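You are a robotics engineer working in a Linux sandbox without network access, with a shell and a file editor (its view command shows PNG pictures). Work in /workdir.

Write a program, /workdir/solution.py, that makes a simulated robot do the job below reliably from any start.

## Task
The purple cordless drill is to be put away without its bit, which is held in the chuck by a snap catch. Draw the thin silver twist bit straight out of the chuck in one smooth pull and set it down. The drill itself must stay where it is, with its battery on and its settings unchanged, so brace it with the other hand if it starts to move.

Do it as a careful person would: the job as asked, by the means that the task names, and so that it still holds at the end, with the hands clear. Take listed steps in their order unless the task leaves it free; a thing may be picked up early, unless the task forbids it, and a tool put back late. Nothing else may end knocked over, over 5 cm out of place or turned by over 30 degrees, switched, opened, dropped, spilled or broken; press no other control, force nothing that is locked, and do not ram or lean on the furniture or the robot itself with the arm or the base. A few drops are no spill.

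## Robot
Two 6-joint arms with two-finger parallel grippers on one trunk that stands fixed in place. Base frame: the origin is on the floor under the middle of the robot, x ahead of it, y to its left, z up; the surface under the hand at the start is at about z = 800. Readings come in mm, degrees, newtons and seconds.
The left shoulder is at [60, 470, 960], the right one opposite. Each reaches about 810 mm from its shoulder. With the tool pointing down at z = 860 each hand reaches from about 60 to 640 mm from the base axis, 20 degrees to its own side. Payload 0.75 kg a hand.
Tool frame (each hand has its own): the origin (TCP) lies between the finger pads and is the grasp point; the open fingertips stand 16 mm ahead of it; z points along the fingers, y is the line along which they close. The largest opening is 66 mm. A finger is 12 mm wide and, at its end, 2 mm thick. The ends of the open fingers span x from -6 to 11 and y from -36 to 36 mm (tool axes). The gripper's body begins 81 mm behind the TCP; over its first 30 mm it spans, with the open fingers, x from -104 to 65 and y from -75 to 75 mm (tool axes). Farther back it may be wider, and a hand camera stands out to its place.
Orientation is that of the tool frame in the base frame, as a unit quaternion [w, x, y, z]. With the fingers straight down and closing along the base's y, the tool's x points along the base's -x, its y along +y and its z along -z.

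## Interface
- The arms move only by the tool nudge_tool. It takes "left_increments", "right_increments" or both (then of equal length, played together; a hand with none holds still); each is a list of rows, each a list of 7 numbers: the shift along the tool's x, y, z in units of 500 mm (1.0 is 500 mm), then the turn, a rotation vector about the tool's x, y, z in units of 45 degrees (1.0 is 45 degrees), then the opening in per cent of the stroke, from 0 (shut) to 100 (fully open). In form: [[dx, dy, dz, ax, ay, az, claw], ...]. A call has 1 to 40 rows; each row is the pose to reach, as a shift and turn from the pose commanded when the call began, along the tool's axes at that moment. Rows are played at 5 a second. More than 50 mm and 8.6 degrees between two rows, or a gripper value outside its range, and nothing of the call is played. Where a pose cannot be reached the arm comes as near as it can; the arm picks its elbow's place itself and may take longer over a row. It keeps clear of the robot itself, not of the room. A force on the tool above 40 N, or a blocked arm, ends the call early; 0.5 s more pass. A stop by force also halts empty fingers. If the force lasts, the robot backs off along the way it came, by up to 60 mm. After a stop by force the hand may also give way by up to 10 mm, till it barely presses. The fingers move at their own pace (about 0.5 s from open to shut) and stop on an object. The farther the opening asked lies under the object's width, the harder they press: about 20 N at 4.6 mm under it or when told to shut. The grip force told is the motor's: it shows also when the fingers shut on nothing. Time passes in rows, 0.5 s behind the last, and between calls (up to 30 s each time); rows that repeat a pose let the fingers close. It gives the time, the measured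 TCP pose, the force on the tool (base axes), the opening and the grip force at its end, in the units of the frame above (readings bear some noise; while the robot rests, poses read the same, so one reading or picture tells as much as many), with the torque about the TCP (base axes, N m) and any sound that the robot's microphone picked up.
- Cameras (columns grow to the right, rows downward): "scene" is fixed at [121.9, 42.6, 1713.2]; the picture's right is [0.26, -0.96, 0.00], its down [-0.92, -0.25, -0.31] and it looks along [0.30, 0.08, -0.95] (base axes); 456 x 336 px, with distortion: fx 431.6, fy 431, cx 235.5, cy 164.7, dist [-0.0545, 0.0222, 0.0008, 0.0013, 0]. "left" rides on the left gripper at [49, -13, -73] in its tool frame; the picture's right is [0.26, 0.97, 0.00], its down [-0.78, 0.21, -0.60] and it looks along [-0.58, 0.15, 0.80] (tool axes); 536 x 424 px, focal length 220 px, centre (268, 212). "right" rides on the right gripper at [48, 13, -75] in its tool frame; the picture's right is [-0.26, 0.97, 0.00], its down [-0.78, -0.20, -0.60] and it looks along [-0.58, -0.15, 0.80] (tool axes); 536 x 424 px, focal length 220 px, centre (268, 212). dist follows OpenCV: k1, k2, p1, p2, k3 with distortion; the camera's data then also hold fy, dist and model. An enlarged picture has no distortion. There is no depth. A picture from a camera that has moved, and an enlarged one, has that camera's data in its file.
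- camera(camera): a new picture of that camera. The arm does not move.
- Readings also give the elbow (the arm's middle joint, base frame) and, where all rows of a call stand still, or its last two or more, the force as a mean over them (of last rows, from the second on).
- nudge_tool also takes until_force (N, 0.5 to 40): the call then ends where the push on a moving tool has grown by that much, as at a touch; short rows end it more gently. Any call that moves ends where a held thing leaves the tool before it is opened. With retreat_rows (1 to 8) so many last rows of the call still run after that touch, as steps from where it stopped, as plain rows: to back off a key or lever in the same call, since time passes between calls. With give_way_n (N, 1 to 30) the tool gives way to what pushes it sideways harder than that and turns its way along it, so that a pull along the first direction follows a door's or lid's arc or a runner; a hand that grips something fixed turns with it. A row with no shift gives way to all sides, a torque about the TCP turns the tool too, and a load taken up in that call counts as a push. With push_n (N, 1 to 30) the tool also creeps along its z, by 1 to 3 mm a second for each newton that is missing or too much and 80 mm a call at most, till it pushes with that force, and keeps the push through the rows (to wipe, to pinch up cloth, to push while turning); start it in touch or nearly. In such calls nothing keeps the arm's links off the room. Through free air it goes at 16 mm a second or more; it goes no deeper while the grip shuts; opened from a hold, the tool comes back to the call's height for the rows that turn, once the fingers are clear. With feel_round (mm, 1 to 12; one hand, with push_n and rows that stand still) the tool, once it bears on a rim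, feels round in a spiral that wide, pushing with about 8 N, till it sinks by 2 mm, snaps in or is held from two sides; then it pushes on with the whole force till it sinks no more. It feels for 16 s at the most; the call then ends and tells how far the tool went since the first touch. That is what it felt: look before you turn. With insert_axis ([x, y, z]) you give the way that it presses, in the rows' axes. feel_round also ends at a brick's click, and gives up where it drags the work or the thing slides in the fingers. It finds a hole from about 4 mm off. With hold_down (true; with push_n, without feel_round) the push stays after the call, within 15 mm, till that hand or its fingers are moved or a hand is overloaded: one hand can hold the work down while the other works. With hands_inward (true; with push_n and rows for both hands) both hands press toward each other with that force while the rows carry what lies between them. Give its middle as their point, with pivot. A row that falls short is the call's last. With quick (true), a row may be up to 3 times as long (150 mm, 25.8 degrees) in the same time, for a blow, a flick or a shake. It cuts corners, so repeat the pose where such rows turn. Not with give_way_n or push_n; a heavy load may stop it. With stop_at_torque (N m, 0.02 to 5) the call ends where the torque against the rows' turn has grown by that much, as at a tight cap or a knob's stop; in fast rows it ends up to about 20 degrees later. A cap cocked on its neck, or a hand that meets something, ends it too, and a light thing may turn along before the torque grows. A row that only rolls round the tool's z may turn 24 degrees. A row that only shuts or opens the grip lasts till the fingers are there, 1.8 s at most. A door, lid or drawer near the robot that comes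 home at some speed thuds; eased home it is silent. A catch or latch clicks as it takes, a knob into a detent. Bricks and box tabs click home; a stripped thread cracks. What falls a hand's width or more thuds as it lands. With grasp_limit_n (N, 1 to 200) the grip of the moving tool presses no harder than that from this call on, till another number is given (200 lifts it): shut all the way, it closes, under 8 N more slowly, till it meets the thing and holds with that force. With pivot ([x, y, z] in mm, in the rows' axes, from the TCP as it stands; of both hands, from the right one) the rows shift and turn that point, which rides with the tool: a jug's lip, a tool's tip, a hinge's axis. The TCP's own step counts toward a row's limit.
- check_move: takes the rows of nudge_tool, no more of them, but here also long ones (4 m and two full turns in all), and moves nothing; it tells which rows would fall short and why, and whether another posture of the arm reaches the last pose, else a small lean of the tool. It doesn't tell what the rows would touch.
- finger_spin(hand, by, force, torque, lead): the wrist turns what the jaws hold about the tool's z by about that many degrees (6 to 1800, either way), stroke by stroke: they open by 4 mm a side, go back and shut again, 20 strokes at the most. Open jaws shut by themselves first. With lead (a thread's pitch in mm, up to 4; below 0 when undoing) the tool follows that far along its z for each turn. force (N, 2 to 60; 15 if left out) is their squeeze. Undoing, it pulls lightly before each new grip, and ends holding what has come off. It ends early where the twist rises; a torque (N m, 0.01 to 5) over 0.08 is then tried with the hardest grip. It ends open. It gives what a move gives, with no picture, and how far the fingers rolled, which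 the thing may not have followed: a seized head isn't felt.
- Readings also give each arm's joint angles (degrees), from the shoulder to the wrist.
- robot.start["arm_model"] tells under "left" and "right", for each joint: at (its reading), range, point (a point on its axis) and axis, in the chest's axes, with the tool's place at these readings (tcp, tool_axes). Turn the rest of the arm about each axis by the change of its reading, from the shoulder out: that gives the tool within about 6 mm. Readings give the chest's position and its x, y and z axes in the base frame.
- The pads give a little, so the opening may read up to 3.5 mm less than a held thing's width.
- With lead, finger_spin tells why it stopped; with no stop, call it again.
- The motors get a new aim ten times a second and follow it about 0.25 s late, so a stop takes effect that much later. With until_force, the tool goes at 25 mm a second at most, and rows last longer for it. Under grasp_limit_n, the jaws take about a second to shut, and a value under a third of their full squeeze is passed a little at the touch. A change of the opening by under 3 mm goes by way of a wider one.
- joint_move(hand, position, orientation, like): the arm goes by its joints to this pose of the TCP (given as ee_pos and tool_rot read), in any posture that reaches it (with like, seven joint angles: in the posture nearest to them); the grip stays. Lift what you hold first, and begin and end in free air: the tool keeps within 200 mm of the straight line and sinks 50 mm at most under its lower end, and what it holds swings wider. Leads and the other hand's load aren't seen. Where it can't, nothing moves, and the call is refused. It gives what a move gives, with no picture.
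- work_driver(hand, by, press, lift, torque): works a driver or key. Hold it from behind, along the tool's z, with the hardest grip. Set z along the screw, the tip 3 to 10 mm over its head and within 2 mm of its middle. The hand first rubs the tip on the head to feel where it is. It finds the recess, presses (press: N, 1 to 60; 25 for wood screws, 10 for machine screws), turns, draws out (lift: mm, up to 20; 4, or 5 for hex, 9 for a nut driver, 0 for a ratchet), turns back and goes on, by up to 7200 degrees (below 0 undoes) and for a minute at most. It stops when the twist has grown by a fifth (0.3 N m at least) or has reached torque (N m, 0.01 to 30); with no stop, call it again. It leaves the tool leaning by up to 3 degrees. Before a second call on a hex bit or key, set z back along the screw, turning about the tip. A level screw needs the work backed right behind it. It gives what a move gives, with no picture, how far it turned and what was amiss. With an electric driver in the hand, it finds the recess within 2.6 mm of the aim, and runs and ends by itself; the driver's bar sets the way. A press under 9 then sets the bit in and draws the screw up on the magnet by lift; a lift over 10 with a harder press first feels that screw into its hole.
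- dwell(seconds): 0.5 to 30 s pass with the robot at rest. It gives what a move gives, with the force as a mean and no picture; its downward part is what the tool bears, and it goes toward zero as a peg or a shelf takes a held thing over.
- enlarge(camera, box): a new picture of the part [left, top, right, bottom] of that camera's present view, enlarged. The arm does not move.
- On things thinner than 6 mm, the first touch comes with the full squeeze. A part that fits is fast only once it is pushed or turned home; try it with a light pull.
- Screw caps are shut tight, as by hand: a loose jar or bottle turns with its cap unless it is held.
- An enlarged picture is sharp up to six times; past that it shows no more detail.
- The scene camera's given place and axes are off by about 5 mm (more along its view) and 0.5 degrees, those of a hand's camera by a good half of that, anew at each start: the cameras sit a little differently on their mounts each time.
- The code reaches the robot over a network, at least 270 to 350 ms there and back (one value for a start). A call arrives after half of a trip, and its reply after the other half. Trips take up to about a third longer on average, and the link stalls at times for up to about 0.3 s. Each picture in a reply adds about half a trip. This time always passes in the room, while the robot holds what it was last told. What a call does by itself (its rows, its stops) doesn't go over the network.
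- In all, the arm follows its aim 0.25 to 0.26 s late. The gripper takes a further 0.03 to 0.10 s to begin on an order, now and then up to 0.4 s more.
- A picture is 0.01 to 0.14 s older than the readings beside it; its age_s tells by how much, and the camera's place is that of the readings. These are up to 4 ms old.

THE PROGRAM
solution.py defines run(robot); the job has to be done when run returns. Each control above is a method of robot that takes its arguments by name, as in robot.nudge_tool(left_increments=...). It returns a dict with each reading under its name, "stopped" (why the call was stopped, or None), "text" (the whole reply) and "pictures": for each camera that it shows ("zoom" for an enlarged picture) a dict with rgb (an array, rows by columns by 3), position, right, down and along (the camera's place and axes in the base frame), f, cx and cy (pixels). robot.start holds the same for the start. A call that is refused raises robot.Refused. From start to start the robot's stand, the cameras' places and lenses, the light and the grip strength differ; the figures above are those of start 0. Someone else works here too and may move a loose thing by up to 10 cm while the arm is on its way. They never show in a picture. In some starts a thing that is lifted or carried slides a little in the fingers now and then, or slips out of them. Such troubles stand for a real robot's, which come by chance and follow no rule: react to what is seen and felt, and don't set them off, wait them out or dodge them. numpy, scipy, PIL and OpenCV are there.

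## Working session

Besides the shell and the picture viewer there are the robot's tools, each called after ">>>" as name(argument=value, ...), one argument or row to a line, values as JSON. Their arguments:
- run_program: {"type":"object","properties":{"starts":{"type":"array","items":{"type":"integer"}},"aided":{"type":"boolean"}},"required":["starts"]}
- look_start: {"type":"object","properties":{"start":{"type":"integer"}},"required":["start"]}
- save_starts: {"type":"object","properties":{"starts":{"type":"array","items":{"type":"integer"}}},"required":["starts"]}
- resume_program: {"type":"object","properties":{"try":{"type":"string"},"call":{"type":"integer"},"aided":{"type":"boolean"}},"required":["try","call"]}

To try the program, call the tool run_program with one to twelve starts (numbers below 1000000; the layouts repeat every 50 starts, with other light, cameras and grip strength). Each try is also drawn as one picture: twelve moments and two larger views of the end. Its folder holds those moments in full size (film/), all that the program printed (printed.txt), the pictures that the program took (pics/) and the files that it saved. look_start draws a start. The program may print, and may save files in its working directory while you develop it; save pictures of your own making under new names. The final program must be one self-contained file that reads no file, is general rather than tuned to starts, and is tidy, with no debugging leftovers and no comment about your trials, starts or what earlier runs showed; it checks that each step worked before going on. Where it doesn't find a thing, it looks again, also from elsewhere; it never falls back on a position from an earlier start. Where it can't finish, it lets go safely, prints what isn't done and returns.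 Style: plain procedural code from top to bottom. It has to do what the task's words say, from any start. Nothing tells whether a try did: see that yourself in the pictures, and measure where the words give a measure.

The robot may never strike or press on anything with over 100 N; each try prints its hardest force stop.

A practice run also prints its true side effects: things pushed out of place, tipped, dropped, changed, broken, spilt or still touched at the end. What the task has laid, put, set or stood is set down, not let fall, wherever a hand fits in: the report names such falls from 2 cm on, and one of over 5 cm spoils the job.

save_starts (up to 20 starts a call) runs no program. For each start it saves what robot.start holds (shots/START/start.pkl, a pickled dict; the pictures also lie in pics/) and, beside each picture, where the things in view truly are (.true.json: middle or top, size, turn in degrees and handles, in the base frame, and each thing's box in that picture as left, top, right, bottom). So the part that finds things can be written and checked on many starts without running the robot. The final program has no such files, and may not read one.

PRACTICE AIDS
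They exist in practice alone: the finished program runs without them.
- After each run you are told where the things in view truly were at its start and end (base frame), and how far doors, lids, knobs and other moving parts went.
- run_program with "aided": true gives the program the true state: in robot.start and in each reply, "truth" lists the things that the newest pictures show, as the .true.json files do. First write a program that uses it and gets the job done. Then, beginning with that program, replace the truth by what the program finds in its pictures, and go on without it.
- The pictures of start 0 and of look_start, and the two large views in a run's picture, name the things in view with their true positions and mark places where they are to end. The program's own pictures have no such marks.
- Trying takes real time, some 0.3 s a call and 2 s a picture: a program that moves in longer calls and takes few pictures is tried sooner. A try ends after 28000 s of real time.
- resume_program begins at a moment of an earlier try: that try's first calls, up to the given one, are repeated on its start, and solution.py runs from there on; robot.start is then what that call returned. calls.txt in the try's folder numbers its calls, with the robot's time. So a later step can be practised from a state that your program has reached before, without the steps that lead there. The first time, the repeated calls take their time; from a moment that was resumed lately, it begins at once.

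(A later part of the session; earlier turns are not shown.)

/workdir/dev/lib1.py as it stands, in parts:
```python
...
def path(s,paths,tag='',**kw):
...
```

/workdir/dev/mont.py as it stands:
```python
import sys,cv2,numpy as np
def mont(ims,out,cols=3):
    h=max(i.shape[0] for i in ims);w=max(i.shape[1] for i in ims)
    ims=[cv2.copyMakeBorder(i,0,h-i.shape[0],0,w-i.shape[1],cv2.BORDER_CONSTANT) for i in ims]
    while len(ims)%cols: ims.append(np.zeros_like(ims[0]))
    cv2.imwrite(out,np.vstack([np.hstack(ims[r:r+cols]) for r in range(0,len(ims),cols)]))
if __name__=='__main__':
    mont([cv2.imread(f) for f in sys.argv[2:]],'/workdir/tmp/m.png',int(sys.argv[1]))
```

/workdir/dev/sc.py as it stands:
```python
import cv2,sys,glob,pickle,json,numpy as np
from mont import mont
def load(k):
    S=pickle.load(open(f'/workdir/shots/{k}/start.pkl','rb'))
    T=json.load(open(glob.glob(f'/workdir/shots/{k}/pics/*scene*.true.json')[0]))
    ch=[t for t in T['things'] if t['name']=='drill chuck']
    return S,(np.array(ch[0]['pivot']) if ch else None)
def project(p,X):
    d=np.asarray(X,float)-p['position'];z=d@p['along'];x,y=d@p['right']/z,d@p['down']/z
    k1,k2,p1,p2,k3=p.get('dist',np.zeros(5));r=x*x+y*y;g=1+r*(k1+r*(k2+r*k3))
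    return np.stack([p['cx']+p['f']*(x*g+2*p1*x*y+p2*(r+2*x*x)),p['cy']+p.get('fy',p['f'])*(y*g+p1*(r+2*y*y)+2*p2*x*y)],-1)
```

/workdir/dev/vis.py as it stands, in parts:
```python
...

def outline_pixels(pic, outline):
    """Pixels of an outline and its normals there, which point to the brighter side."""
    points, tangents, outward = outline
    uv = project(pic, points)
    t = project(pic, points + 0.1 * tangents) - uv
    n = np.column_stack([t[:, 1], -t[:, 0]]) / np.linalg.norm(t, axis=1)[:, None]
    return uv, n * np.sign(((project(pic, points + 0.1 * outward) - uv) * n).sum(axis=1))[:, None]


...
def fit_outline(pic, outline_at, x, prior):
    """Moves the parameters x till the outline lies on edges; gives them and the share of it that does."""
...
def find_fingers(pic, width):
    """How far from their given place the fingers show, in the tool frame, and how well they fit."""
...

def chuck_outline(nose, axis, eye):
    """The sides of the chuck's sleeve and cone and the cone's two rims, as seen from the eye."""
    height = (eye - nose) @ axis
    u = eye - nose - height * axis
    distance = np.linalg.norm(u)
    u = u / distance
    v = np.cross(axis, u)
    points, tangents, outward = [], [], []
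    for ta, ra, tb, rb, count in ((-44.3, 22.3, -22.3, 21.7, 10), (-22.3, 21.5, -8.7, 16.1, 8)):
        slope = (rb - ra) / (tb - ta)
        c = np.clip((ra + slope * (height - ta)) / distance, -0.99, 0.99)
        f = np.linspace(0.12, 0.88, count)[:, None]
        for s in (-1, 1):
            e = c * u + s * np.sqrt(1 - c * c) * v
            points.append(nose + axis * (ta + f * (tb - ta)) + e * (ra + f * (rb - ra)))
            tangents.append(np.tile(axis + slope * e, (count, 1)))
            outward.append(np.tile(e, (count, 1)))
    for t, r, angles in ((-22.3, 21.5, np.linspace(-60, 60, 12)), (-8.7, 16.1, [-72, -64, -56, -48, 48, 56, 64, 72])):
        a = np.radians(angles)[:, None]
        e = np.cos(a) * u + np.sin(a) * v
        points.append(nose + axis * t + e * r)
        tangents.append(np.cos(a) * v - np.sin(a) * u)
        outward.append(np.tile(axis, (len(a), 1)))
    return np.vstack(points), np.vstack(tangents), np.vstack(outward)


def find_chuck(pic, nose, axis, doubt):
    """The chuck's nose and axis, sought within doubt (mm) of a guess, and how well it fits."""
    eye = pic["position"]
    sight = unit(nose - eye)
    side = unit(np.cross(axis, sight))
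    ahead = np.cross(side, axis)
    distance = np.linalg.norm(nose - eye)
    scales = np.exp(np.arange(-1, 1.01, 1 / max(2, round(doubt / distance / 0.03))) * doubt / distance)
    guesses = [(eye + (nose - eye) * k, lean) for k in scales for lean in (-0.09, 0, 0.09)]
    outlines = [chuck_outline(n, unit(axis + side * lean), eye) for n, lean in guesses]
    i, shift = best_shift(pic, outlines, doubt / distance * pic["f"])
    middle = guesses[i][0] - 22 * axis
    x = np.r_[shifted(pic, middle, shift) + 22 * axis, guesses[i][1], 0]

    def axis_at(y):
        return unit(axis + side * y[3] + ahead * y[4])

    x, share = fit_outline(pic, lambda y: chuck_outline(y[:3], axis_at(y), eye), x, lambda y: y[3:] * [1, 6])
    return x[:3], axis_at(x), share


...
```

View /workdir/tmp/m.png

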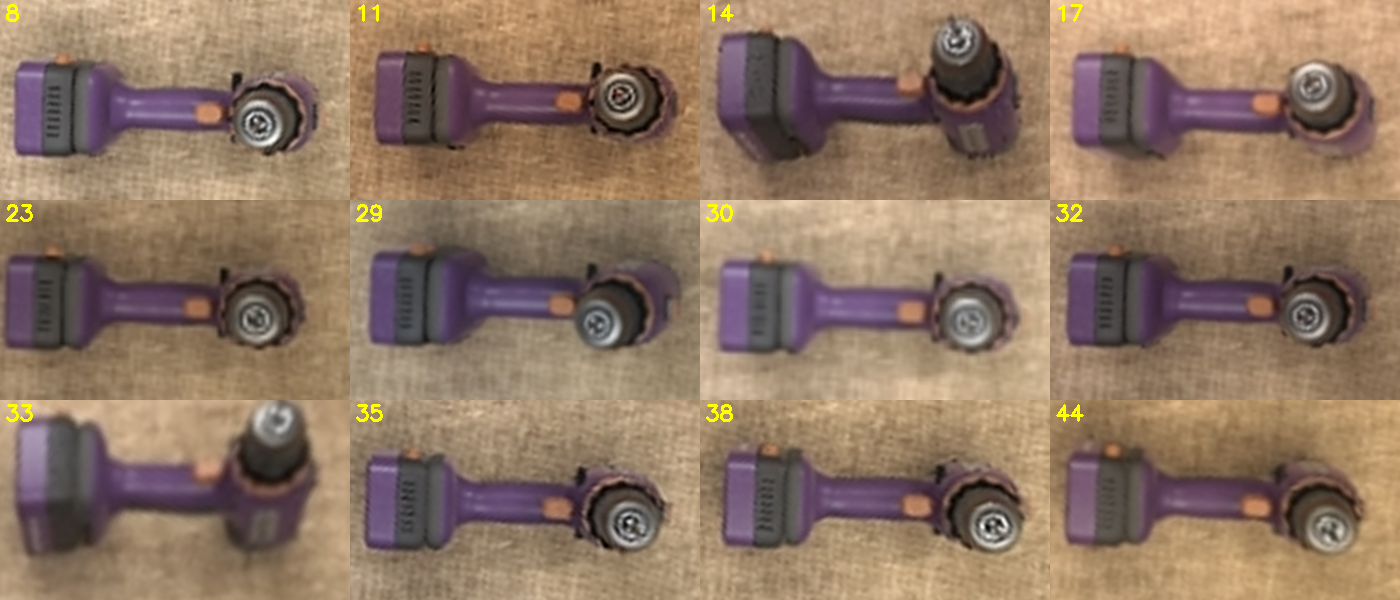

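```bash
cd /workdir/dev; cat > p0_head.py <<'EOF'
"""Draws the twist bit out of the purple drill's chuck and lays it on the table.

The right hand braces the drill at the chuck's sleeve and the left hand pulls. Lengths are in mm.
"""
import cv2
import numpy as np
from scipy.spatial.transform import Rotation

UP = np.array([0.0, 0.0, 1.0])
TABLE = 800.0

# The drill rests on its back and its battery, so the chuck points up and leans toward the battery.
NOSE_HEIGHT = 192.0
LEAN = np.radians(14.2)
PINCH_AT, BRACE_AT = 14.0, -29.0  # along the chuck's axis, from its nose
SLEEVE_WIDTH = 43.0

PADS = np.array([3.8, 0.0, 4.5])  # where a held thing sits in the tool frame
FINGER_VIEW = {"left": [130, 10, 430, 247], "right": [106, 10, 406, 247]}
PARK = {"left": np.array([310.0, 640.0, 1130.0]), "right": np.array([300.0, -330.0, 1130.0])}
JOINT_STIFFNESS = np.array([136.0, 220.0, np.inf, 300.0, 150.0, 230.0, 150.0])  # N m per radian


class Trouble(Exception):
    """A step did not work."""


# Geometry

def unit(v):
    return np.asarray(v, float) / np.linalg.norm(v)


def frame(z, x):
    """Tool axes with the fingers along z and the x axis as near to x as it can be."""
    z = unit(z)
    x = unit(x - z * (x @ z))
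    return np.column_stack([x, np.cross(z, x), z])


def pitched(heading, degrees):
    """Tool axes that point along a level heading and so many degrees down, the camera underneath."""
    c, s = np.cos(np.radians(degrees)), np.sin(np.radians(degrees))
    return frame(heading * c - UP * s, -heading * s - UP * c)


def project(pic, points):
    d = points - pic["position"]
    depth = np.maximum(d @ pic["along"], 1.0)
    x, y = d @ pic["right"] / depth, d @ pic["down"] / depth
    if "dist" in pic:
        k1, k2, p1, p2, k3 = pic["dist"]
        r = np.minimum(x * x + y * y, 1.0)
        g = 1 + r * (k1 + r * (k2 + r * k3))
        x, y = x * g + 2 * p1 * x * y + p2 * (r + 2 * x * x), y * g + p1 * (r + 2 * y * y) + 2 * p2 * x * y
    return np.stack([pic["cx"] + pic["f"] * x, pic["cy"] + pic.get("fy", pic["f"]) * y], axis=-1)


def grid(*ranges):
    return np.stack(np.meshgrid(*ranges, indexing="ij"), axis=-1).astype(float)


def sample(image, uv):
    uv = uv.astype(np.float32)
    return cv2.remap(image, uv[..., 0], uv[..., 1], cv2.INTER_LINEAR, borderMode=cv2.BORDER_CONSTANT)


def inside(pic, uv):
    h, w = pic["rgb"].shape[:2]
    return (uv[..., 0] > 3) & (uv[..., 0] < w - 3) & (uv[..., 1] > 3) & (uv[..., 1] < h - 3)

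EOF
cat > p1_find.py <<'EOF'

# Finding the drill and a bare spot from afar

def drill_pattern():
    """Points of the drill seen from above (toward the battery, across, height) and their weights as purple."""
    purple = [grid([48, 58, 68, 78, 88], [-10, 0, 10], [74]),  # handle
              grid([102], [-24, -8, 8, 24], [95]),  # foot
              grid([152, 162], [-28, -10, 10, 28], [108])]  # battery
    other = [grid([45, 60, 75], [-42, -30, 30, 42], [62]),  # beside the handle
             grid([124, 136], [-24, 0, 24], [116]),  # grey band
             grid([-16, -4, 8], [-10, 10], [172]),  # chuck
             grid([184], [-24, 0, 24], [80]), grid([135, 160], [-54, 54], [80])]  # round the battery
    purple, other = (np.vstack([g.reshape(-1, 3) for g in part]) for part in (purple, other))
    weights = np.r_[np.full(len(purple), 1 / len(purple)), np.full(len(other), -1.5 / len(other))]
    return np.vstack([purple, other]) - [68, 0, 0], weights


def find_drill(pic):
    """The chuck's nose and the level direction from it to the battery, or None."""
    r, g, b = np.moveaxis(cv2.GaussianBlur(pic["rgb"].astype(np.float32), (0, 0), 0.6) + 8, 2, 0)
    purple = np.clip((np.minimum(r, b) / g - 1.02) / 0.14, 0, 1) * np.clip((b / r - 0.66) / 0.1, 0, 1)
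    points, weights = drill_pattern()

    def best_of(handles, yaws):
        best = (-np.inf, None, None)
        for yaw in yaws:
            placed = handles[:, None] + Rotation.from_rotvec(UP * yaw).apply(points)
            score = sample(purple, project(pic, placed)) @ weights
            if score.max() > best[0]:
                best = (score.max(), handles[score.argmax()], yaw)
        return best

    places = grid(np.arange(150, 850, 7), np.arange(-600, 600, 7), [TABLE])[:, :, 0]
    places = places[sample(purple, project(pic, places + 74 * UP)) > 0.5]
    if len(places) == 0:
        return None
    score, handle, yaw = best_of(places, np.radians(np.arange(0, 360, 6)))
    near = np.arange(-8, 8.1, 1.0)
    score, handle, yaw = best_of(handle + grid(near, near, [0]).reshape(-1, 3), yaw + np.radians(near))
    print('drill score', round(float(score), 2)) #DBG
    if score < 0.6:
        return None
    toward = np.array([np.cos(yaw), np.sin(yaw), 0.0])
    return handle - 68 * toward + NOSE_HEIGHT * UP, toward


def find_spot(pic, nose, toward, shoulder):
    """A bare spot of the table on the left arm's side, with room for the gripper beside the drill, or None."""
    cell, span = 4.0, np.arange(-460, 461, 4.0)
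    places = grid(nose[0] + span, nose[1] + span, [TABLE])[:, :, 0]
    uv = project(pic, places)
    top = np.log(cv2.GaussianBlur(sample(pic["rgb"].astype(np.float32), uv), (0, 0), 1.5) + 8)
    along = np.clip((places - nose) @ toward, -30, 140)
    from_drill = np.linalg.norm((places - nose - along[..., None] * toward)[..., :2], axis=-1)
    odd = top - np.median(top[inside(pic, uv) & (from_drill > 60) & (from_drill < 110)], axis=0)
    light = odd.mean(axis=2).astype(np.float32)
    edge = np.hypot(cv2.Sobel(light, cv2.CV_32F, 1, 0), cv2.Sobel(light, cv2.CV_32F, 0, 1)) / 8
    bare = (np.abs(odd - light[..., None]).max(axis=2) < 0.09) & (np.abs(light) < 0.45) & (edge < 0.04)
    room = cv2.distanceTransform((bare & inside(pic, uv)).astype(np.uint8), cv2.DIST_L2, 5) * cell
    reach = np.linalg.norm((places - shoulder)[..., :2], axis=-1)
    allowed = (room > 45) & (from_drill > 165) & (reach > 250) & (reach < 520) & (places[..., 1] > nose[1])
    DBG.update(bare=bare, room=room, top=top, allowed=allowed) #DBG
    if not allowed.any():
        return None
    merit = np.minimum(room, 90) - 0.2 * from_drill - 0.1 * reach
    return places[allowed][merit[allowed].argmax()]

DBG = {} #DBG
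EOF
cat p0_head.py p1_find.py > fnd.py; python3 - <<'EOF'
from sc import load,mont,cv2,np
import fnd,time
np.set_printoptions(precision=0,suppress=True)
ims=[]
for k in range(50):
    S,N=load(k);p=S['pictures']['scene'];t=time.time();print(k,end=' ')
    f=fnd.find_drill(p)
    if f is None: continue
    sp=fnd.find_spot(p,*f,np.array([60,470,960.]))
    print('    ',None if N is None else f[0]-N,round(np.degrees(np.arctan2(f[1][1],f[1][0]))),None if sp is None else sp-f[0],round(time.time()-t,2))
    if S['left_ee_pos'][1]>500 and len(ims)<12:
        D=fnd.DBG;im=np.clip(np.exp(D['top'])-8,0,255).astype(np.uint8)[...,::-1].copy();im[~D['bare']]//=2;im[D['allowed'],1]=220
        if sp is not None: cv2.circle(im,tuple(int(v) for v in ((sp-f[0])[1::-1]+460)/4),3,(0,0,255),-1)
        ims.append(cv2.resize(im[::-1,::-1],None,fx=1.3,fy=1.3))
mont(ims,'/workdir/tmp/m.png',4)
EOF
```

```text
0 drill score 0.53
1 drill score 1.0
     [-16.  21.   0.] 84 [ -52.  304. -192.] 0.23
2 drill score 0.44
3 drill score 0.96
     [-3. -2.  0.] 89 [-136.  232. -192.] 0.07
4 drill score 0.93
     [ 8. 10.  0.] 91 [-140.  248. -192.] 0.06
5 drill score 1.0
     [-2.  0.  0.] 84 [ -72.  308. -192.] 0.06
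6 drill score 0.25
7 drill score 0.65
     [ 10. 120.   0.] -100 [ -60.  232. -192.] 0.06
8 drill score 1.0
     [-15.   8.   0.] 84 [-108.  252. -192.] 0.07
9 drill score 1.0
     [-4. 14.  0.] 85 [-112.  260. -192.] 0.08
10 drill score 1.0
     [ 0. 18.  0.] 87 None 0.06
11 drill score 1.0
     [-3.  1.  0.] 90 [-132.  240. -192.] 0.06
12 drill score 0.47
13 drill score 1.0
     [-14.  10.   0.] 85 [ -92.  280. -192.] 0.06
14 drill score 1.0
     [2. 5. 0.] 88 [-104.  264. -192.] 0.07
15 drill score 1.0
     [-1.  5.  0.] 86 [ -88.  276. -192.] 0.06
16 drill score 1.0
     [ 6. 14.  0.] 86 None 0.06
17 drill score 1.0
     [-11.   3.   0.] 87 [-140.  220. -192.] 0.08
18 drill score 0.81
     [-7. 10.  0.] 90 [-124.  252. -192.] 0.09
19 drill score 1.0
     [-10.   4.   0.] 87 [ -40.  368. -192.] 0.08
20 drill score 1.0
     [-8.  6.  0.] 85 [-108.  276. -192.] 0.09
21 drill score 0.94
     [-4. 10.  0.] 86 [ -76.  308. -192.] 0.07
22 drill score 1.0
     [-5.  6.  0.] 87 None 0.08
23 drill score 1.0
     [-8. 16.  0.] 86 [-112.  252. -192.] 0.07
24 drill score 0.59
25 drill score 0.93
     [5. 7. 0.] 87 None 0.09
26 drill score 1.0
     [-5.  9.  0.] 84 [-104.  272. -192.] 0.1
27 drill score 1.0
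     [ 1. 13.  0.] 88 [-112.  272. -192.] 0.09
28 drill score 0.88
     [2. 5. 0.] 88 [-144.  312. -192.] 0.06
29 drill score 1.0
     [-3.  3.  0.] 86 [-108.  256. -192.] 0.07
30 drill score 1.0
     [-14.   6.   0.] 84 [-108.  252. -192.] 0.09
31 drill score 1.0
     [-14.  -1.   0.] 85 [ -88.  276. -192.] 0.1
32 drill score 1.0
     [-9.  5.  0.] 85 [-104.  260. -192.] 0.1
33 drill score 0.96
     [13. 13.  0.] 89 [-112.  260. -192.] 0.11
34 drill score 0.66
     [ 17. 115.   0.] -102 [-164.   36. -192.] 0.09
35 drill score 1.0
     [-11.  16.   0.] 83 [-104.  252. -192.] 0.09
36 drill score 1.0
     [6. 5. 0.] 88 [ -84.  316. -192.] 0.09
37 drill score 1.0
     [ 3. 11.  0.] 86 [ -28.  312. -192.] 0.11
38 drill score 1.0
     [-5.  8.  0.] 86 [-108.  256. -192.] 0.08
39 drill score 1.0
     [5. 8. 0.] 88 [ -12.  364. -192.] 0.09
40 drill score 1.0
     [ 8. 11.  0.] 88 [-140.  296. -192.] 0.09
41 drill score 0.76
     [7. 8. 0.] 96 [-136.  312. -192.] 0.08
42 drill score 0.74
     [3. 2. 0.] 87 [-156.  176. -192.] 0.07
43 drill score 1.0
     [-14.   7.   0.] 85 [  -4.  356. -192.] 0.07
44 drill score 0.97
     [-0. 15.  0.] 88 [-104.  264. -192.] 0.09
45 drill score 1.0
     [-3. -6.  0.] 86 [-116.  248. -192.] 0.09
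46 drill score 1.0
     [-10.  11.   0.] 84 [-104.  276. -192.] 0.09
47 drill score 0.45
48 drill score 0.97
     [ 0. 10.  0.] 86 [-108.  256. -192.] 0.07
49 drill score 1.0
     [1. 4. 0.] 85 [-104.  260. -192.] 0.08
```

View /workdir/tmp/m.png

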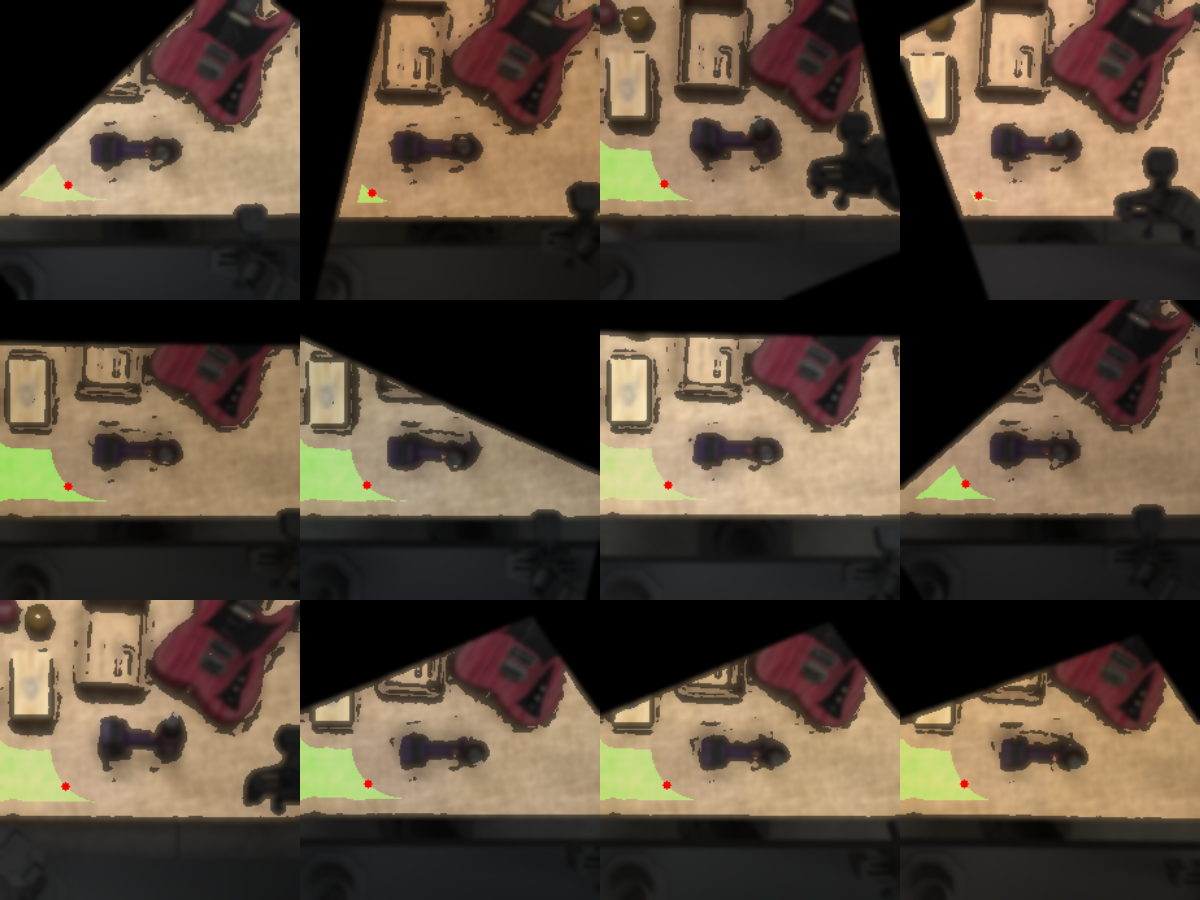

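```bash
cd /workdir/dev; python3 - <<'EOF'
t=open('p1_find.py').read()
t=t.replace("- [68, 0, 0], weights","- [68, 0, 0], weights").replace("handle - 68 * toward","handle - 75 * toward").replace("score < 0.6","score < 0.75")
i=t.index("def find_spot");j=t.index("DBG = {}")
t=t[:i]+'''def find_spot(pic, nose, toward, shoulder):
    """A bare spot of the table on the left arm's side, with room for the hand beside the drill, or None."""
    def from_drill(points):
        along = np.clip((points - nose) @ toward, -30, 140)
        return np.linalg.norm((points - nose - along[..., None] * toward)[..., :2], axis=-1)

    cell = 4.0
    span = np.arange(-460, 461, cell)
    places = grid(nose[0] + span, nose[1] + span, [TABLE])[:, :, 0]
    uv = project(pic, places)
    top = np.log(cv2.GaussianBlur(sample(pic["rgb"].astype(np.float32), uv), (0, 0), 1.5) + 8)
    ring = inside(pic, uv) & (from_drill(places) > 60) & (from_drill(places) < 130)
    if not ring.any():
        return None
    odd = top - np.median(top[ring], axis=0)
    light = odd.mean(axis=2).astype(np.float32)
    edge = np.hypot(cv2.Sobel(light, cv2.CV_32F, 1, 0), cv2.Sobel(light, cv2.CV_32F, 0, 1)) / 8
    bare = (np.abs(odd - light[..., None]).max(axis=2) < 0.09) & (np.abs(light) < 0.45) & (edge < 0.04)
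    room = cv2.distanceTransform((bare & inside(pic, uv)).astype(np.uint8), cv2.DIST_L2, 5) * cell
    patches = cv2.connectedComponents((room > 20).astype(np.uint8))[1]
    reach = np.linalg.norm((places - shoulder)[..., :2], axis=-1)
    wrists = places + (shoulder - places) * (100 / np.maximum(reach, 100))[..., None]
    clearance = np.minimum(from_drill(places), from_drill(wrists))
    allowed = (np.isin(patches, patches[ring]) & (room > 40) & (clearance > 120) & (reach > 280) & (reach < 500)
               & (places[..., 1] > nose[1] + 60))
    DBG.update(bare=bare, room=room, top=top, allowed=allowed) #DBG
    if not allowed.any():
        return None
    merit = np.minimum(room, 85) + 0.5 * np.minimum(clearance, 160) - 0.1 * np.linalg.norm(places - nose, axis=-1)
    return places[allowed][merit[allowed].argmax()]

'''+t[j:]
open('p1_find.py','w').write(t)
v=open('vis.py').read()
def part(a,b): return v[v.index('def '+a):v.index('def '+b) if b else None]
w="\n# Fitting outlines in a hand camera's picture; places are in the tool frame\n\n"+part('shade','sample')+part('outline_pixels',None)
w=w.replace("def chuck_outline(nose, axis, eye):\n    \"\"\"The sides of the chuck's sleeve and cone and the cone's two rims, as seen from the eye.\"\"\"","def chuck_outline(nose, axis, eye, braced):\n    \"\"\"Sides and rims of the chuck's cone and, unless the other hand hides it, of its sleeve.\"\"\"")
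w=w.replace("    for ta, ra, tb, rb, count in ((-44.3, 22.3, -22.3, 21.7, 10), (-22.3, 21.5, -8.7, 16.1, 8)):","""    sides = [(-22.3, 21.5, -8.7, 16.1, 8), (-44.3, 22.3, -22.3, 21.7, 10)]
    rims = [(-8.7, 16.1, [-72, -64, -56, -48, 48, 56, 64, 72]), (-22.3, 21.5, np.linspace(-60, 60, 12))]
    if braced:
        sides, rims = [(-17.5, 19.6, -8.7, 16.1, 6)], rims[:1]
    for ta, ra, tb, rb, count in sides:""")
w=w.replace("    for t, r, angles in ((-22.3, 21.5, np.linspace(-60, 60, 12)), (-8.7, 16.1, [-72, -64, -56, -48, 48, 56, 64, 72])):","    for t, r, angles in rims:")
w=w.replace("def find_chuck(pic, nose, axis, doubt):","def find_chuck(pic, nose, axis, doubt, braced):").replace("for lean in (-0.09, 0, 0.09)]","for lean in ([0] if braced else [-0.09, 0, 0.09])]").replace("lean), eye) for","lean), eye, braced) for")
w=w.replace("    x, share = fit_outline(pic, lambda y: chuck_outline(y[:3], axis_at(y), eye), x, lambda y: y[3:] * [1, 6])","""    firmness = [100, 100] if braced else [1, 6]
    x, share = fit_outline(pic, lambda y: chuck_outline(y[:3], axis_at(y), eye, braced), x, lambda y: y[3:] * firmness)""")
open('p2_fit.py','w').write(w+"\n")
EOF
cat > p3_move.py <<'EOF'

# Moving and looking. The dict s holds the robot, its last readings, and each hand's aim, opening and camera mount.

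def pose(s, hand):
    w, x, y, z = s["now"][hand + "_tool_rot"]
    return np.array(s["now"][hand + "_ee_pos"], float), Rotation.from_quat([x, y, z, w]).as_matrix()


def width(s, hand):
    return s["now"][hand + "_gripper_width"]


def shoulder(s, hand):
    start = s["robot"].start
    return np.array(start["arm_model"][hand]["point"][1]) + start["chest position"]


def heading(s, hand, point):
    """The level direction from a shoulder to a point. A hand that keeps to it never has to roll its forearm."""
    return unit((point - shoulder(s, hand)) * [1, 1, 0])


def follow(s, hand, poses, may_stop=False, **options):
    """Plays one row for each pose."""
    place, axes = s["aim"][hand]
    rows = [[*(axes.T @ (p - place) / 500), *(Rotation.from_matrix(axes.T @ a).as_rotvec(degrees=True) / 45),
             s["opening"][hand]] for p, a in poses]
    s["now"] = s["robot"].nudge_tool(**{hand + "_increments": np.array(rows, float).tolist()}, **options)
    s["aim"][hand] = poses[-1]
    dbg_move(s, hand) #DBG
    if s["now"]["stopped"]:
        s["aim"][hand] = pose(s, hand)
        if not may_stop:
            raise Trouble(s["now"]["stopped"])


def move(s, hand, place, axes=None, step=35, hold=1, **options):
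    """Moves the aim along a straight line, so many mm a row, and holds it for some rows."""
    start, turned = s["aim"][hand]
    turn = np.zeros(3) if axes is None else Rotation.from_matrix(turned.T @ axes).as_rotvec()
    count = int(np.clip(np.ceil(max(np.linalg.norm(place - start) / step, np.linalg.norm(turn) / 0.12)), 1, 40 - hold))
    shares = np.r_[np.arange(1, count + 1) / count, np.ones(hold)]
    poses = [(start + (place - start) * f, turned @ Rotation.from_rotvec(turn * f).as_matrix()) for f in shares]
    follow(s, hand, poses, **options)


def settle(s, hand, place, axes, tries=1, within=1.2):
    """Brings the measured pose to the wanted one by aiming beyond it as far as the soft arm trails."""
    for _ in range(tries):
        at, turned = pose(s, hand)
        aim, aimed = s["aim"][hand]
        move(s, hand, aim + place - at, axes @ turned.T @ aimed, step=15, hold=2)
        if np.linalg.norm(pose(s, hand)[0] - place) < within:
            return


def swing(s, hand, place, pitch):
    """Goes by the joints, which takes the wrist through its stretched posture without a flip."""
    axes = pitched(heading(s, hand, place), pitch)
    x, y, z, w = Rotation.from_matrix(axes).as_quat().tolist()
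    like = [s["now"][hand + "_joint angles"][0], 15.0, 0.0, 100.0, 0.0, pitch - 30.0, 0.0]
    s["now"] = s["robot"].joint_move(hand=hand, position=place.tolist(), orientation=[w, x, y, z], like=like)
    s["aim"][hand] = (place, axes)
    dbg_move(s, hand) #DBG
    if s["now"]["stopped"]:
        s["aim"][hand] = pose(s, hand)
        raise Trouble(s["now"]["stopped"])


def set_opening(s, hand, percent, rows=4):
    s["opening"][hand] = percent
    follow(s, hand, [s["aim"][hand]] * rows, may_stop=percent > 0)


def arm_at(model, angles):
    """The tool's place and turn and the joints' points and axes at these joint angles."""
    turn, shift, points, axes = np.eye(3), np.zeros(3), [], []
    for zero, point, axis, angle in zip(model["at"], np.array(model["point"]), np.array(model["axis"]), angles):
        points.append(turn @ point + shift)
        axes.append(turn @ axis)
        joint = Rotation.from_rotvec(axis * np.radians(angle - zero)).as_matrix()
        turn, shift = turn @ joint, shift + turn @ (point - joint @ point)
    return turn @ model["tcp"] + shift, turn, np.array(points), np.array(axes)


def straining(s, hand, force, wrist_lift=0.0):
    """The aim at which the soft joints exert this force while the tool stays as it is.

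    A wrist lift (degrees) raises the fingers on top of that.
    """
    model, angles = s["robot"].start["arm_model"][hand], np.array(s["now"][hand + "_joint angles"])
    place, turn, points, axes = arm_at(model, angles)
    bend = np.degrees(np.cross(axes, (place - points) / 1000) @ force / JOINT_STIFFNESS)
    bend[5] -= wrist_lift
    bent_place, bent_turn = arm_at(model, angles + bend)[:2]
    aim, aimed = s["aim"][hand]
    return aim + bent_place - place, bent_turn @ turn.T @ aimed


def mount_of(s, hand):
    """A hand camera's place and axes in the tool frame."""
    pic = s["robot"].start["pictures"][hand]
    place, axes = pose(s, hand)
    return {"position": axes.T @ (pic["position"] - place), **{k: axes.T @ pic[k] for k in ("right", "down", "along")}}


def close_view(s, hand):
    """An enlarged picture of what lies before the fingers, with the camera given in the tool frame."""
    reply = s["robot"].enlarge(camera=hand, box=FINGER_VIEW[hand])
    dbg_pic(s, hand, reply) #DBG
    return {**reply["pictures"]["zoom"], **s["mount"][hand]}


def calibrate(s, hand):
    """Corrects the camera's place by where it sees the open fingers."""
    for _ in range(3):
        offset, share = find_fingers(close_view(s, hand), width(s, hand))
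        print(hand, 'fingers', offset, round(share, 2)) #DBG
        if share > 0.75:
            s["mount"][hand]["position"] -= offset
            return
        move(s, hand, s["aim"][hand][0] + 25 * UP)
    raise Trouble(f"the {hand} camera does not make out its fingers")


def sight_chuck(s, hand, nose, axis, doubt, braced=False):
    """The chuck's nose and axis as this hand sees them; a poor fit is tried again from a little higher."""
    for attempt in range(3):
        if attempt:
            move(s, hand, s["aim"][hand][0] + 12 * UP, hold=2)
        pic = close_view(s, hand)
        place, axes = pose(s, hand)
        found, way, share = find_chuck(pic, axes.T @ (nose - place), axes.T @ axis, doubt * (1 + attempt / 2), braced)
        dbg_fit(s, hand, pic, found, way, share, braced, axes.T @ (nose - place), axes.T @ axis, doubt) #DBG
        if share > 0.68:
            return place + axes @ found, axes @ way
    raise Trouble(f"the {hand} camera does not find the chuck")

EOF
cat > p4_job.py <<'EOF'

# The steps of the job

def pitch_of(s, hand):
    return -np.degrees(np.arcsin(np.clip(s["aim"][hand][1][2, 2], -1, 1)))


def swing_in_steps(s, hand, place, pitch):
    start, first = s["aim"][hand][0], pitch_of(s, hand)
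    count = max(1, int(np.ceil(abs(pitch - first) / 46)))
    for f in np.arange(1, count + 1) / count:
        swing(s, hand, start + (place - start) * f, first + (pitch - first) * f)


def park(s, hand):
    """Lifts an empty hand above the drill's height and takes it aside."""
    place = s["aim"][hand][0]
    if place[2] < PARK[hand][2] - 20:
        move(s, hand, np.r_[place[:2], PARK[hand][2]], may_stop=True)
    swing_in_steps(s, hand, PARK[hand], 45 if pitch_of(s, hand) < 45 else 80)


def survey(s):
    """The chuck's nose and axis and a spot for the bit: from the scene camera, else from the left hand."""
    drill = spot = None
    for pitch, lookout in ((None, None), (60, [330, 260, 1160]), (90, [330, 300, 1160]), (60, [400, 120, 1180])):
        camera = "scene" if pitch is None else "left"
        if pitch is not None:
            swing_in_steps(s, "left", np.array(lookout, float), pitch)
        pic = s["robot"].camera(camera=camera)["pictures"][camera]
        drill = drill or find_drill(pic)
        if drill:
            nose, toward = drill
            spot = find_spot(pic, nose, toward, shoulder(s, "left"))
            if spot is not None:
                print('survey', nose, toward * 100, spot) #DBG
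                return nose, toward * np.sin(LEAN) + UP * np.cos(LEAN), spot
    raise Trouble("no bare spot for the bit is in view" if drill else "the drill is not in view")


def bit_grip(s, nose, axis, back):
    """The left hand's pose square to the bit, so far short of pinching it."""
    point = nose + axis * PINCH_AT
    way = heading(s, "left", point)
    axes = frame(way - UP * (way @ axis) / axis[2], -axis)
    return point - axes @ (PADS + [0, 0, back]), axes


def sleeve_grip(s, nose, axis, back, height):
    """The right hand's pose with its pads along the chuck's axis, so far short of it at this height."""
    point = nose + axis * height
    axes = frame(heading(s, "right", point) + 0.07 * UP, -axis)
    return point - axes @ (PADS + [0, 0, back]), axes


def come_near(s, hand, nose, axis):
    """Brings a hand level before the chuck, looking on the way; gives the chuck as that hand sees it."""
    high = nose + 120 * UP - 110 * heading(s, hand, nose)
    swing_in_steps(s, hand, high, 45)
    if hand == "left":
        nose = sight_chuck(s, hand, nose, axis, 40)[0]
    swing_in_steps(s, hand, high, 0)
    swing(s, hand, high, -10 if hand == "left" else -4)
    calibrate(s, hand)
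    move(s, hand, *(bit_grip(s, nose, axis, 85) if hand == "left" else sleeve_grip(s, nose, axis, 85, 14)), hold=2)
    return sight_chuck(s, hand, nose, axis, 30)


def brace(s, nose, axis):
    """Closes the right hand on the chuck's sleeve, coming down over the bit so the chuck stays in view."""
    seen = come_near(s, "right", nose, axis)
    for back in (45, 15, 0):
        settle(s, "right", *sleeve_grip(s, *seen, back, 8))
        seen = sight_chuck(s, "right", *seen, 12)
    place, axes = sleeve_grip(s, *seen, 0, 8)
    settle(s, "right", place + axis * (BRACE_AT - 8), axes, tries=4)
    set_opening(s, "right", 0)
    if abs(width(s, "right") - SLEEVE_WIDTH) > 4:
        raise Trouble("the right hand did not close on the chuck's sleeve")


def pinch(s, seen):
    """Closes the left hand on the bit, close to the chuck."""
    set_opening(s, "left", 50, rows=1)
    for back in (45, 20, 0):
        settle(s, "left", *bit_grip(s, *seen, back))
        seen = sight_chuck(s, "left", *seen, 8, braced=True)
    settle(s, "left", *bit_grip(s, *seen, 0), tries=3)
    set_opening(s, "left", 0)
    return seen


def pull(s, axis, lift):
    """One stroke along the axis while the right hand bears down; tells whether the bit came along.

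    The arm takes up the strain and the wrist carries it through the catch, which keeps the shoulder's
    friction out of the force reading.
    """
    resting = s["aim"]["right"]
    follow(s, "right", [straining(s, "right", -axis * force) for force in (4, 8, 12, 12)])
    place, axes = s["aim"]["left"]
    stroke = [straining(s, "left", axis * force, lift * share) for force, share in ((8, 0), (16, 0), (24, 0.9), (28, 1))]
    top, tilt = place + axis * 100, Rotation.from_matrix(stroke[-1][1] @ axes.T).as_rotvec()
    for f in (0.2, 0.4, 0.6, 0.8, 1, 1):
        stroke.append((stroke[3][0] * (1 - f) + top * f, Rotation.from_rotvec(tilt * (1 - f * f)).as_matrix() @ axes))
    before = pose(s, "left")[0]
    follow(s, "left", stroke, may_stop=True)
    print([l for l in s["now"]["text"].split("\n") if "heard" in l]) #DBG
    out = (pose(s, "left")[0] - before) @ axis > 45 and width(s, "left") > 0.4
    move(s, "right", *resting, step=12)
    return out


def lay_down(s, spot):
    """Carries the bit to the spot, lowers it till the hand rests on the table and lets go."""
    way = heading(s, "left", spot)
    swing_in_steps(s, "left", spot + 170 * UP, 75)
    close_view(s, "left") #DBG
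    move(s, "left", spot + 55 * UP, step=25, hold=2)
    move(s, "left", spot + 42 * UP, step=7, hold=2)
    stalled = 0
    for _ in range(14):
        height = pose(s, "left")[0][2]
        move(s, "left", s["aim"]["left"][0] - 6 * UP, step=3, hold=1)
        stalled = stalled + 1 if height - pose(s, "left")[0][2] < 2.5 else 0
        if stalled == 2:
            break
    close_view(s, "left") #DBG
    move(s, "left", s["aim"]["left"][0] + 8 * UP)
    set_opening(s, "left", 20, rows=5)
    close_view(s, "left") #DBG
    set_opening(s, "left", 50, rows=2)
    move(s, "left", s["aim"]["left"][0] + 45 * UP, step=15)
    set_opening(s, "left", 100, rows=2)
    close_view(s, "left") #DBG


def let_go_of_drill(s, axis):
    set_opening(s, "right", 100)
    place, axes = s["aim"]["right"]
    move(s, "right", place + 45 * axis, step=15)
    move(s, "right", place + 60 * axis - 80 * axes[:, 2])


def run(robot):
    s = {"robot": robot, "now": robot.start, "opening": {"left": 100, "right": 100}}
    s["aim"] = {hand: pose(s, hand) for hand in PARK}
    s["mount"] = {hand: mount_of(s, hand) for hand in PARK}
    try:
        park(s, "left")
        park(s, "right")
        nose, axis, spot = survey(s)
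        seen = come_near(s, "left", nose, axis)
        settle(s, "left", *bit_grip(s, *seen, 80))
        seen = sight_chuck(s, "left", *seen, 12)
        brace(s, seen[0], axis)
        seen = pinch(s, seen)
        close_view(s, "left") #DBG
        print('out', pull(s, axis, 5.5))
        close_view(s, "left") #DBG
        lay_down(s, spot)
        let_go_of_drill(s, axis)
        park(s, "left")
        park(s, "right")
    except (Trouble, robot.Refused) as trouble:
        print("Not done:", trouble)
    dbg_save() #DBG
EOF
cat > p9_dbg.py <<'EOF'


import pickle, sys
np.set_printoptions(precision=1, suppress=True, linewidth=200)
LOG = []
def dbg_who():
    f = sys._getframe(2)
    while f.f_code.co_name in ('follow', 'move', 'settle', 'swing', 'swing_in_steps', 'close_view'): f = f.f_back
    return f.f_code.co_name
def dbg_move(s, h):
    r = s['now']; p, A = pose(s, h)
    LOG.append(('move', dbg_who(), h, s['aim'][h], {k: v for k, v in r.items() if k != 'pictures'}))
    if r['stopped']: print('STOP', dbg_who(), r['stopped'])
def dbg_pic(s, h, reply):
    LOG.append(('pic', dbg_who(), h, {**reply['pictures']['zoom'], **{k: v.copy() for k, v in s['mount'][h].items()}}, pose(s, h), reply.get('truth'), width(s, h)))
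def dbg_fit(s, h, pic, found, way, share, braced, n0, a0, doubt):
    LOG.append(('fit', dbg_who(), h, found, way, share, braced, n0, a0, doubt))
def dbg_save():
    pickle.dump(LOG, open('log.pkl', 'wb'))
EOF
cat > build.sh <<'EOF'
cd /workdir/dev
if [ "$1" = final ]; then cat p0_head.py p1_find.py p2_fit.py p3_move.py p4_job.py | grep -v '#DBG' | cat -s | python3 tidy.py > ../solution.py
else cat p0_head.py p1_find.py p2_fit.py p3_move.py p4_job.py p9_dbg.py > ../solution.py; fi
python3 -m pyflakes ../solution.py 2>/dev/null || python3 -m py_compile ../solution.py
EOF
sh build.sh; cat p0_head.py p1_find.py > fnd.py; python3 - <<'EOF' | grep -v score | tr '\n' ' '
from sc import load,mont,cv2,np
import fnd,time
np.set_printoptions(precision=0,suppress=True)
for k in range(50):
    S,N=load(k);p=S['pictures']['scene']
    f=fnd.find_drill(p)
    if f is None: continue
    sp=fnd.find_spot(p,*f,np.array([60,470,960.]))
    print(k,None if sp is None else (sp-f[0])[:2])
print([k for k in S.keys()])
EOF
```

```text
1 [-44. 304.] 3 [-132.  224.] 4 [-140.  256.] 5 [-68. 308.] 8 [-112.  240.] 9 [-112.  260.] 10 [ 40. 264.] 11 [-124.  240.] 13 [-88. 284.] 14 [-112.  252.] 15 [-76. 276.] 16 None 17 [-116.  216.] 18 [-116.  212.] 19 [-36. 368.] 20 [-112.  272.] 21 [-84. 300.] 22 [-148.   64.] 23 [-116.  240.] 25 [-152.  100.] 26 [-108.  264.] 27 [-116.  268.] 28 [-144.  184.] 29 [-112.  252.] 30 [-112.  240.] 31 [-88. 276.] 32 [-108.  248.] 33 [-116.  248.] 35 [-108.  240.] 36 [-44. 316.] 37 [-28. 320.] 38 [-112.  244.] 39 [-148.   64.] 40 [-140.  304.] 41 [-132.  316.] 43 [-132.   64.] 44 [-112.  252.] 45 [-112.  248.] 46 [-108.  276.] 48 [-112.  244.] 49 [-112.  240.] ['stopped', 'text', 'time', 'left_ee_pos', 'left_tool_rot', 'left_wrist_force', 'left_ft_torque', 'left_gripper_width',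 'left_gripper_force', 'left_joint angles', 'left_elbow', 'right_ee_pos', 'right_tool_rot', 'right_wrist_force', 'right_ft_torque', 'right_gripper_width', 'right_gripper_force', 'right_joint angles', 'right_elbow', 'chest position', 'chest axes', 'pictures', 'arm_model'] 
```

```bash
cd /workdir/dev; sed -i 's/nose\[1\] + 60/nose[1] + 110/' p1_find.py; sh build.sh; cat > rep.py <<'EOF'
import pickle,sys,numpy as np
from scipy.spatial.transform import Rotation
np.set_printoptions(precision=1,suppress=True,linewidth=220)
def load(run): return pickle.load(open(f'/workdir/runs/{run}/log.pkl','rb'))
if __name__=='__main__':
    who=sys.argv[2:]
    for e in load(sys.argv[1]):
        if who and e[1] not in who and e[0] not in who: continue
        if e[0]=='move':
            _,w,h,(P,A),r=e;q=np.array(r[h+'_joint angles'])
            print(f"{r['time']:5.1f} {w[:8]:8} {h[0]}",np.array(r[h+'_ee_pos']),'e',r[h+'_ee_pos']-P,'F',np.round(r[h+'_wrist_force']).astype(int),'w',r[h+'_gripper_width'],r[h+'_gripper_force'],'q',np.round(q[3:6]).astype(int),r['stopped'] or '')
        elif e[0]=='fit':
            _,w,h,n,a,sh,br,n0,a0,d=e;print(f'      fit {h[0]}',n,'d',n-n0,np.degrees(a[1:]),round(sh,2),'braced' if br else '')
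EOF
```

```text
(no output)
```

>>> run_program(
  starts=[4],
  aided=true,
)

```text
start 4: the program ran to its end; ended at 21 s after 15 calls; force stops 0; side effects: none; picture: runs/019_start4/film.png
truly, at the start (base frame, mm): drill chuck middle [465.0, 140.0, 963.0], turned to -0.0 degrees (shut 0.0, open 360.0); twist bit middle [466.0, 150.0, 1001.0], turned -92.0 degrees; drill gear switch middle [464.0, 87.0, 898.0], slid to 0.0 (shut 0.0, open 10.0); drill clutch ring middle [465.0, 133.0, 933.0], turned to 300.0 degrees (shut 0.0, open 300.0); drill trigger middle [466.0, 171.0, 897.0], slid to -0.0 (shut 0.0, open 8.0); drill direction switch middle [470.0, 150.0, 887.0], slid to -4.0 (shut -4.0, open 4.0); cordless drill middle [465.0, 173.0, 862.0], turned -92.0 degrees; battery latch middle [508.0, 285.0, 889.0], turned to -0.0 degrees (shut 0.0, open 10.0); drill battery middle [470.0, 289.0, 859.0], turned -92.0 degrees; guitar tone knob middle [620.0, -83.0, 853.0], turned to 150.0 degrees (shut 0.0, open 300.0); guitar volume knob middle [648.0, -99.0, 853.0], turned to 0.0 degrees (shut 0.0, open 300.0)
truly, at the end (base frame, mm): drill chuck middle [465.0, 140.0, 963.0], turned to -0.0 degrees (shut 0.0, open 360.0); twist bit middle [466.0, 150.0, 1001.0], turned -92.0 degrees; drill clutch ring middle [465.0, 133.0, 933.0], turned to 300.0 degrees (shut 0.0, open 300.0); drill trigger middle [466.0, 171.0, 897.0], slid to -0.0 (shut 0.0, open 8.0); drill direction switch middle [470.0, 150.0, 887.0], slid to -4.0 (shut -4.0, open 4.0); battery latch middle [508.0, 285.0, 889.0], turned to -0.0 degrees (shut 0.0, open 10.0); drill battery middle [470.0, 289.0, 859.0], turned -92.0 degrees; cordless drill middle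 [465.0, 173.0, 862.0], turned -92.0 degrees; drill gear switch middle [464.0, 87.0, 898.0], slid to 0.0 (shut 0.0, open 10.0); hex key middle [731.0, 229.0, 806.0], turned -90.0 degrees; ash test board middle [640.0, 520.0, 821.0], turned 0.0 degrees; guitar tone knob middle [620.0, -83.0, 853.0], turned to 150.0 degrees (shut 0.0, open 300.0)
truly, parts that move: drill chuck turns from 0 (shut) to 360 (open) degrees: -0 at the start, -0 to -0 on the way, -0 at the end; drill gear switch slides from 0 (shut) to 10 (open) mm: 0 at the start, 0 to 0 on the way, 0 at the end; drill clutch ring turns from 0 (shut) to 300 (open) degrees: 300 at the start, 300 to 300 on the way, 300 at the end; drill trigger slides from 0 (shut) to 8 (open) mm: -0 at the start, -0 to -0 on the way, -0 at the end; drill direction switch slides from -4 (shut) to 4 (open) mm: -4 at the start, -4 to -4 on the way, -4 at the end; battery latch turns from 0 (shut) to 10 (open) degrees: -0 at the start, -0 to -0 on the way, -0 at the end; guitar tone knob turns from 0 (shut) to 300 (open) degrees: 150 at the start, 150 to 150 on the way, 150 at the end; guitar volume knob turns from 0 (shut) to 300 (open) degrees: 0 at the start, 0 to 0 on the way, 0 at the end
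drill score 0.93
survey [474.3 151.  992. ] [ -1.7 100.    0. ] [342.3 371.  800. ]
left fingers [ 1.5  0.9 -3.8] 0.88
Not done: the left camera does not find the chuck
```

```bash
cd /workdir/dev; cat > ov.py <<'EOF'
import sys,cv2,numpy as np
from rep import load
from mont import mont
sys.path.insert(0,'/workdir');import solution as S
def pics(run):
    L=load(run)
    for i,e in enumerate(L):
        if e[0]=='pic': yield e,(L[i+1] if i+1<len(L) and L[i+1][0]=='fit' else None)
def draw(e,f,scale=.6):
    p=e[3];im=(255*(p['rgb'][...,::-1]/255.)**.7).astype(np.uint8).copy()
    if f:
        for u in S.project(p,S.chuck_outline(f[3],f[4],p['position'],f[6])[0]):cv2.circle(im,(int(u[0]),int(u[1])),2,(0,255,0),-1)
    cv2.putText(im,f'{e[1][:9]} {e[2][0]}'+(f' {f[5]:.2f}' if f else ''),(5,415),0,.9,(0,255,255),2)
    return cv2.resize(im,None,fx=scale,fy=scale,interpolation=cv2.INTER_AREA)
if __name__=='__main__':
    P=list(pics(sys.argv[1]));sel=[int(a) for a in sys.argv[2:]] or range(len(P))
    mont([draw(*P[i],.6 if len(sel)>6 else .8) for i in sel],'/workdir/tmp/m.png',4 if len(sel)>6 else 3)
EOF
python3 rep.py 019_start4; python3 ov.py 019_start4
```

```text
  2.6 park     l [ 314.2  641.6 1121.9] e [ 4.2  1.6 -8.1] F [13  7  9] w 66.2 0.0 q [94  0 92] 
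  3.8 park     r [ 284.2  -56.7 1136.5] e [-0.7 -0.9  6.5] F [-11 -20 -16] w 65.9 0.0 q [ 24   0 122] 
  6.3 park     r [ 303.1 -328.3 1124.1] e [ 3.1  1.7 -5.9] F [10  7  9] w 65.9 0.0 q [98  0 93] 
  9.4 come_nea l [ 390.6  217.  1098.8] e [  3.5  -1.1 -13.2] F [12 -8  6] w 66.2 0.0 q [109   0  43] 
      fit l [ 12.2 -12.6  93.7] d [ 17.5 -10.6 -57.1] [  8.  -53.3] 0.71 
 12.4 come_nea l [ 390.9  216.4 1099.7] e [  3.8  -1.7 -12.3] F [ 11 -10  -1] w 66.2 0.1 q [140   1 -30] 
 13.8 come_nea l [ 387.4  218.1 1111.8] e [ 0.3  0.  -0.2] F [ 0 -1  8] w 66.2 0.0 q [143   0 -48] 
 16.2 come_nea l [ 359.5  233.7 1027. ] e [1.9 0.3 2.1] F [ 2 -2  9] w 66.2 0.0 q [155  -1 -72] 
      fit l [ 35.1  -5.5 159.4] d [15.2 -4.4 71.5] [-5.3  6.1] 0.18 
 18.3 sight_ch l [ 359.   233.6 1026.9] e [  1.4   0.2 -10. ] F [  6  -2 -14] w 66.2 0.0 q [155  -1 -68] 
      fit l [ 43.9  -5.  125. ] d [26.8 -3.8 36.3] [ 1.2 -3.8] 0.61 
 20.4 sight_ch l [ 358.6  234.2 1035.9] e [  1.    0.8 -13. ] F [ -1   0 -16] w 66.2 0.1 q [155  -1 -65] 
      fit l [ 52.   -3.  130.2] d [26.4 -3.2 41.8] [2.  4.3] 0.34 
```

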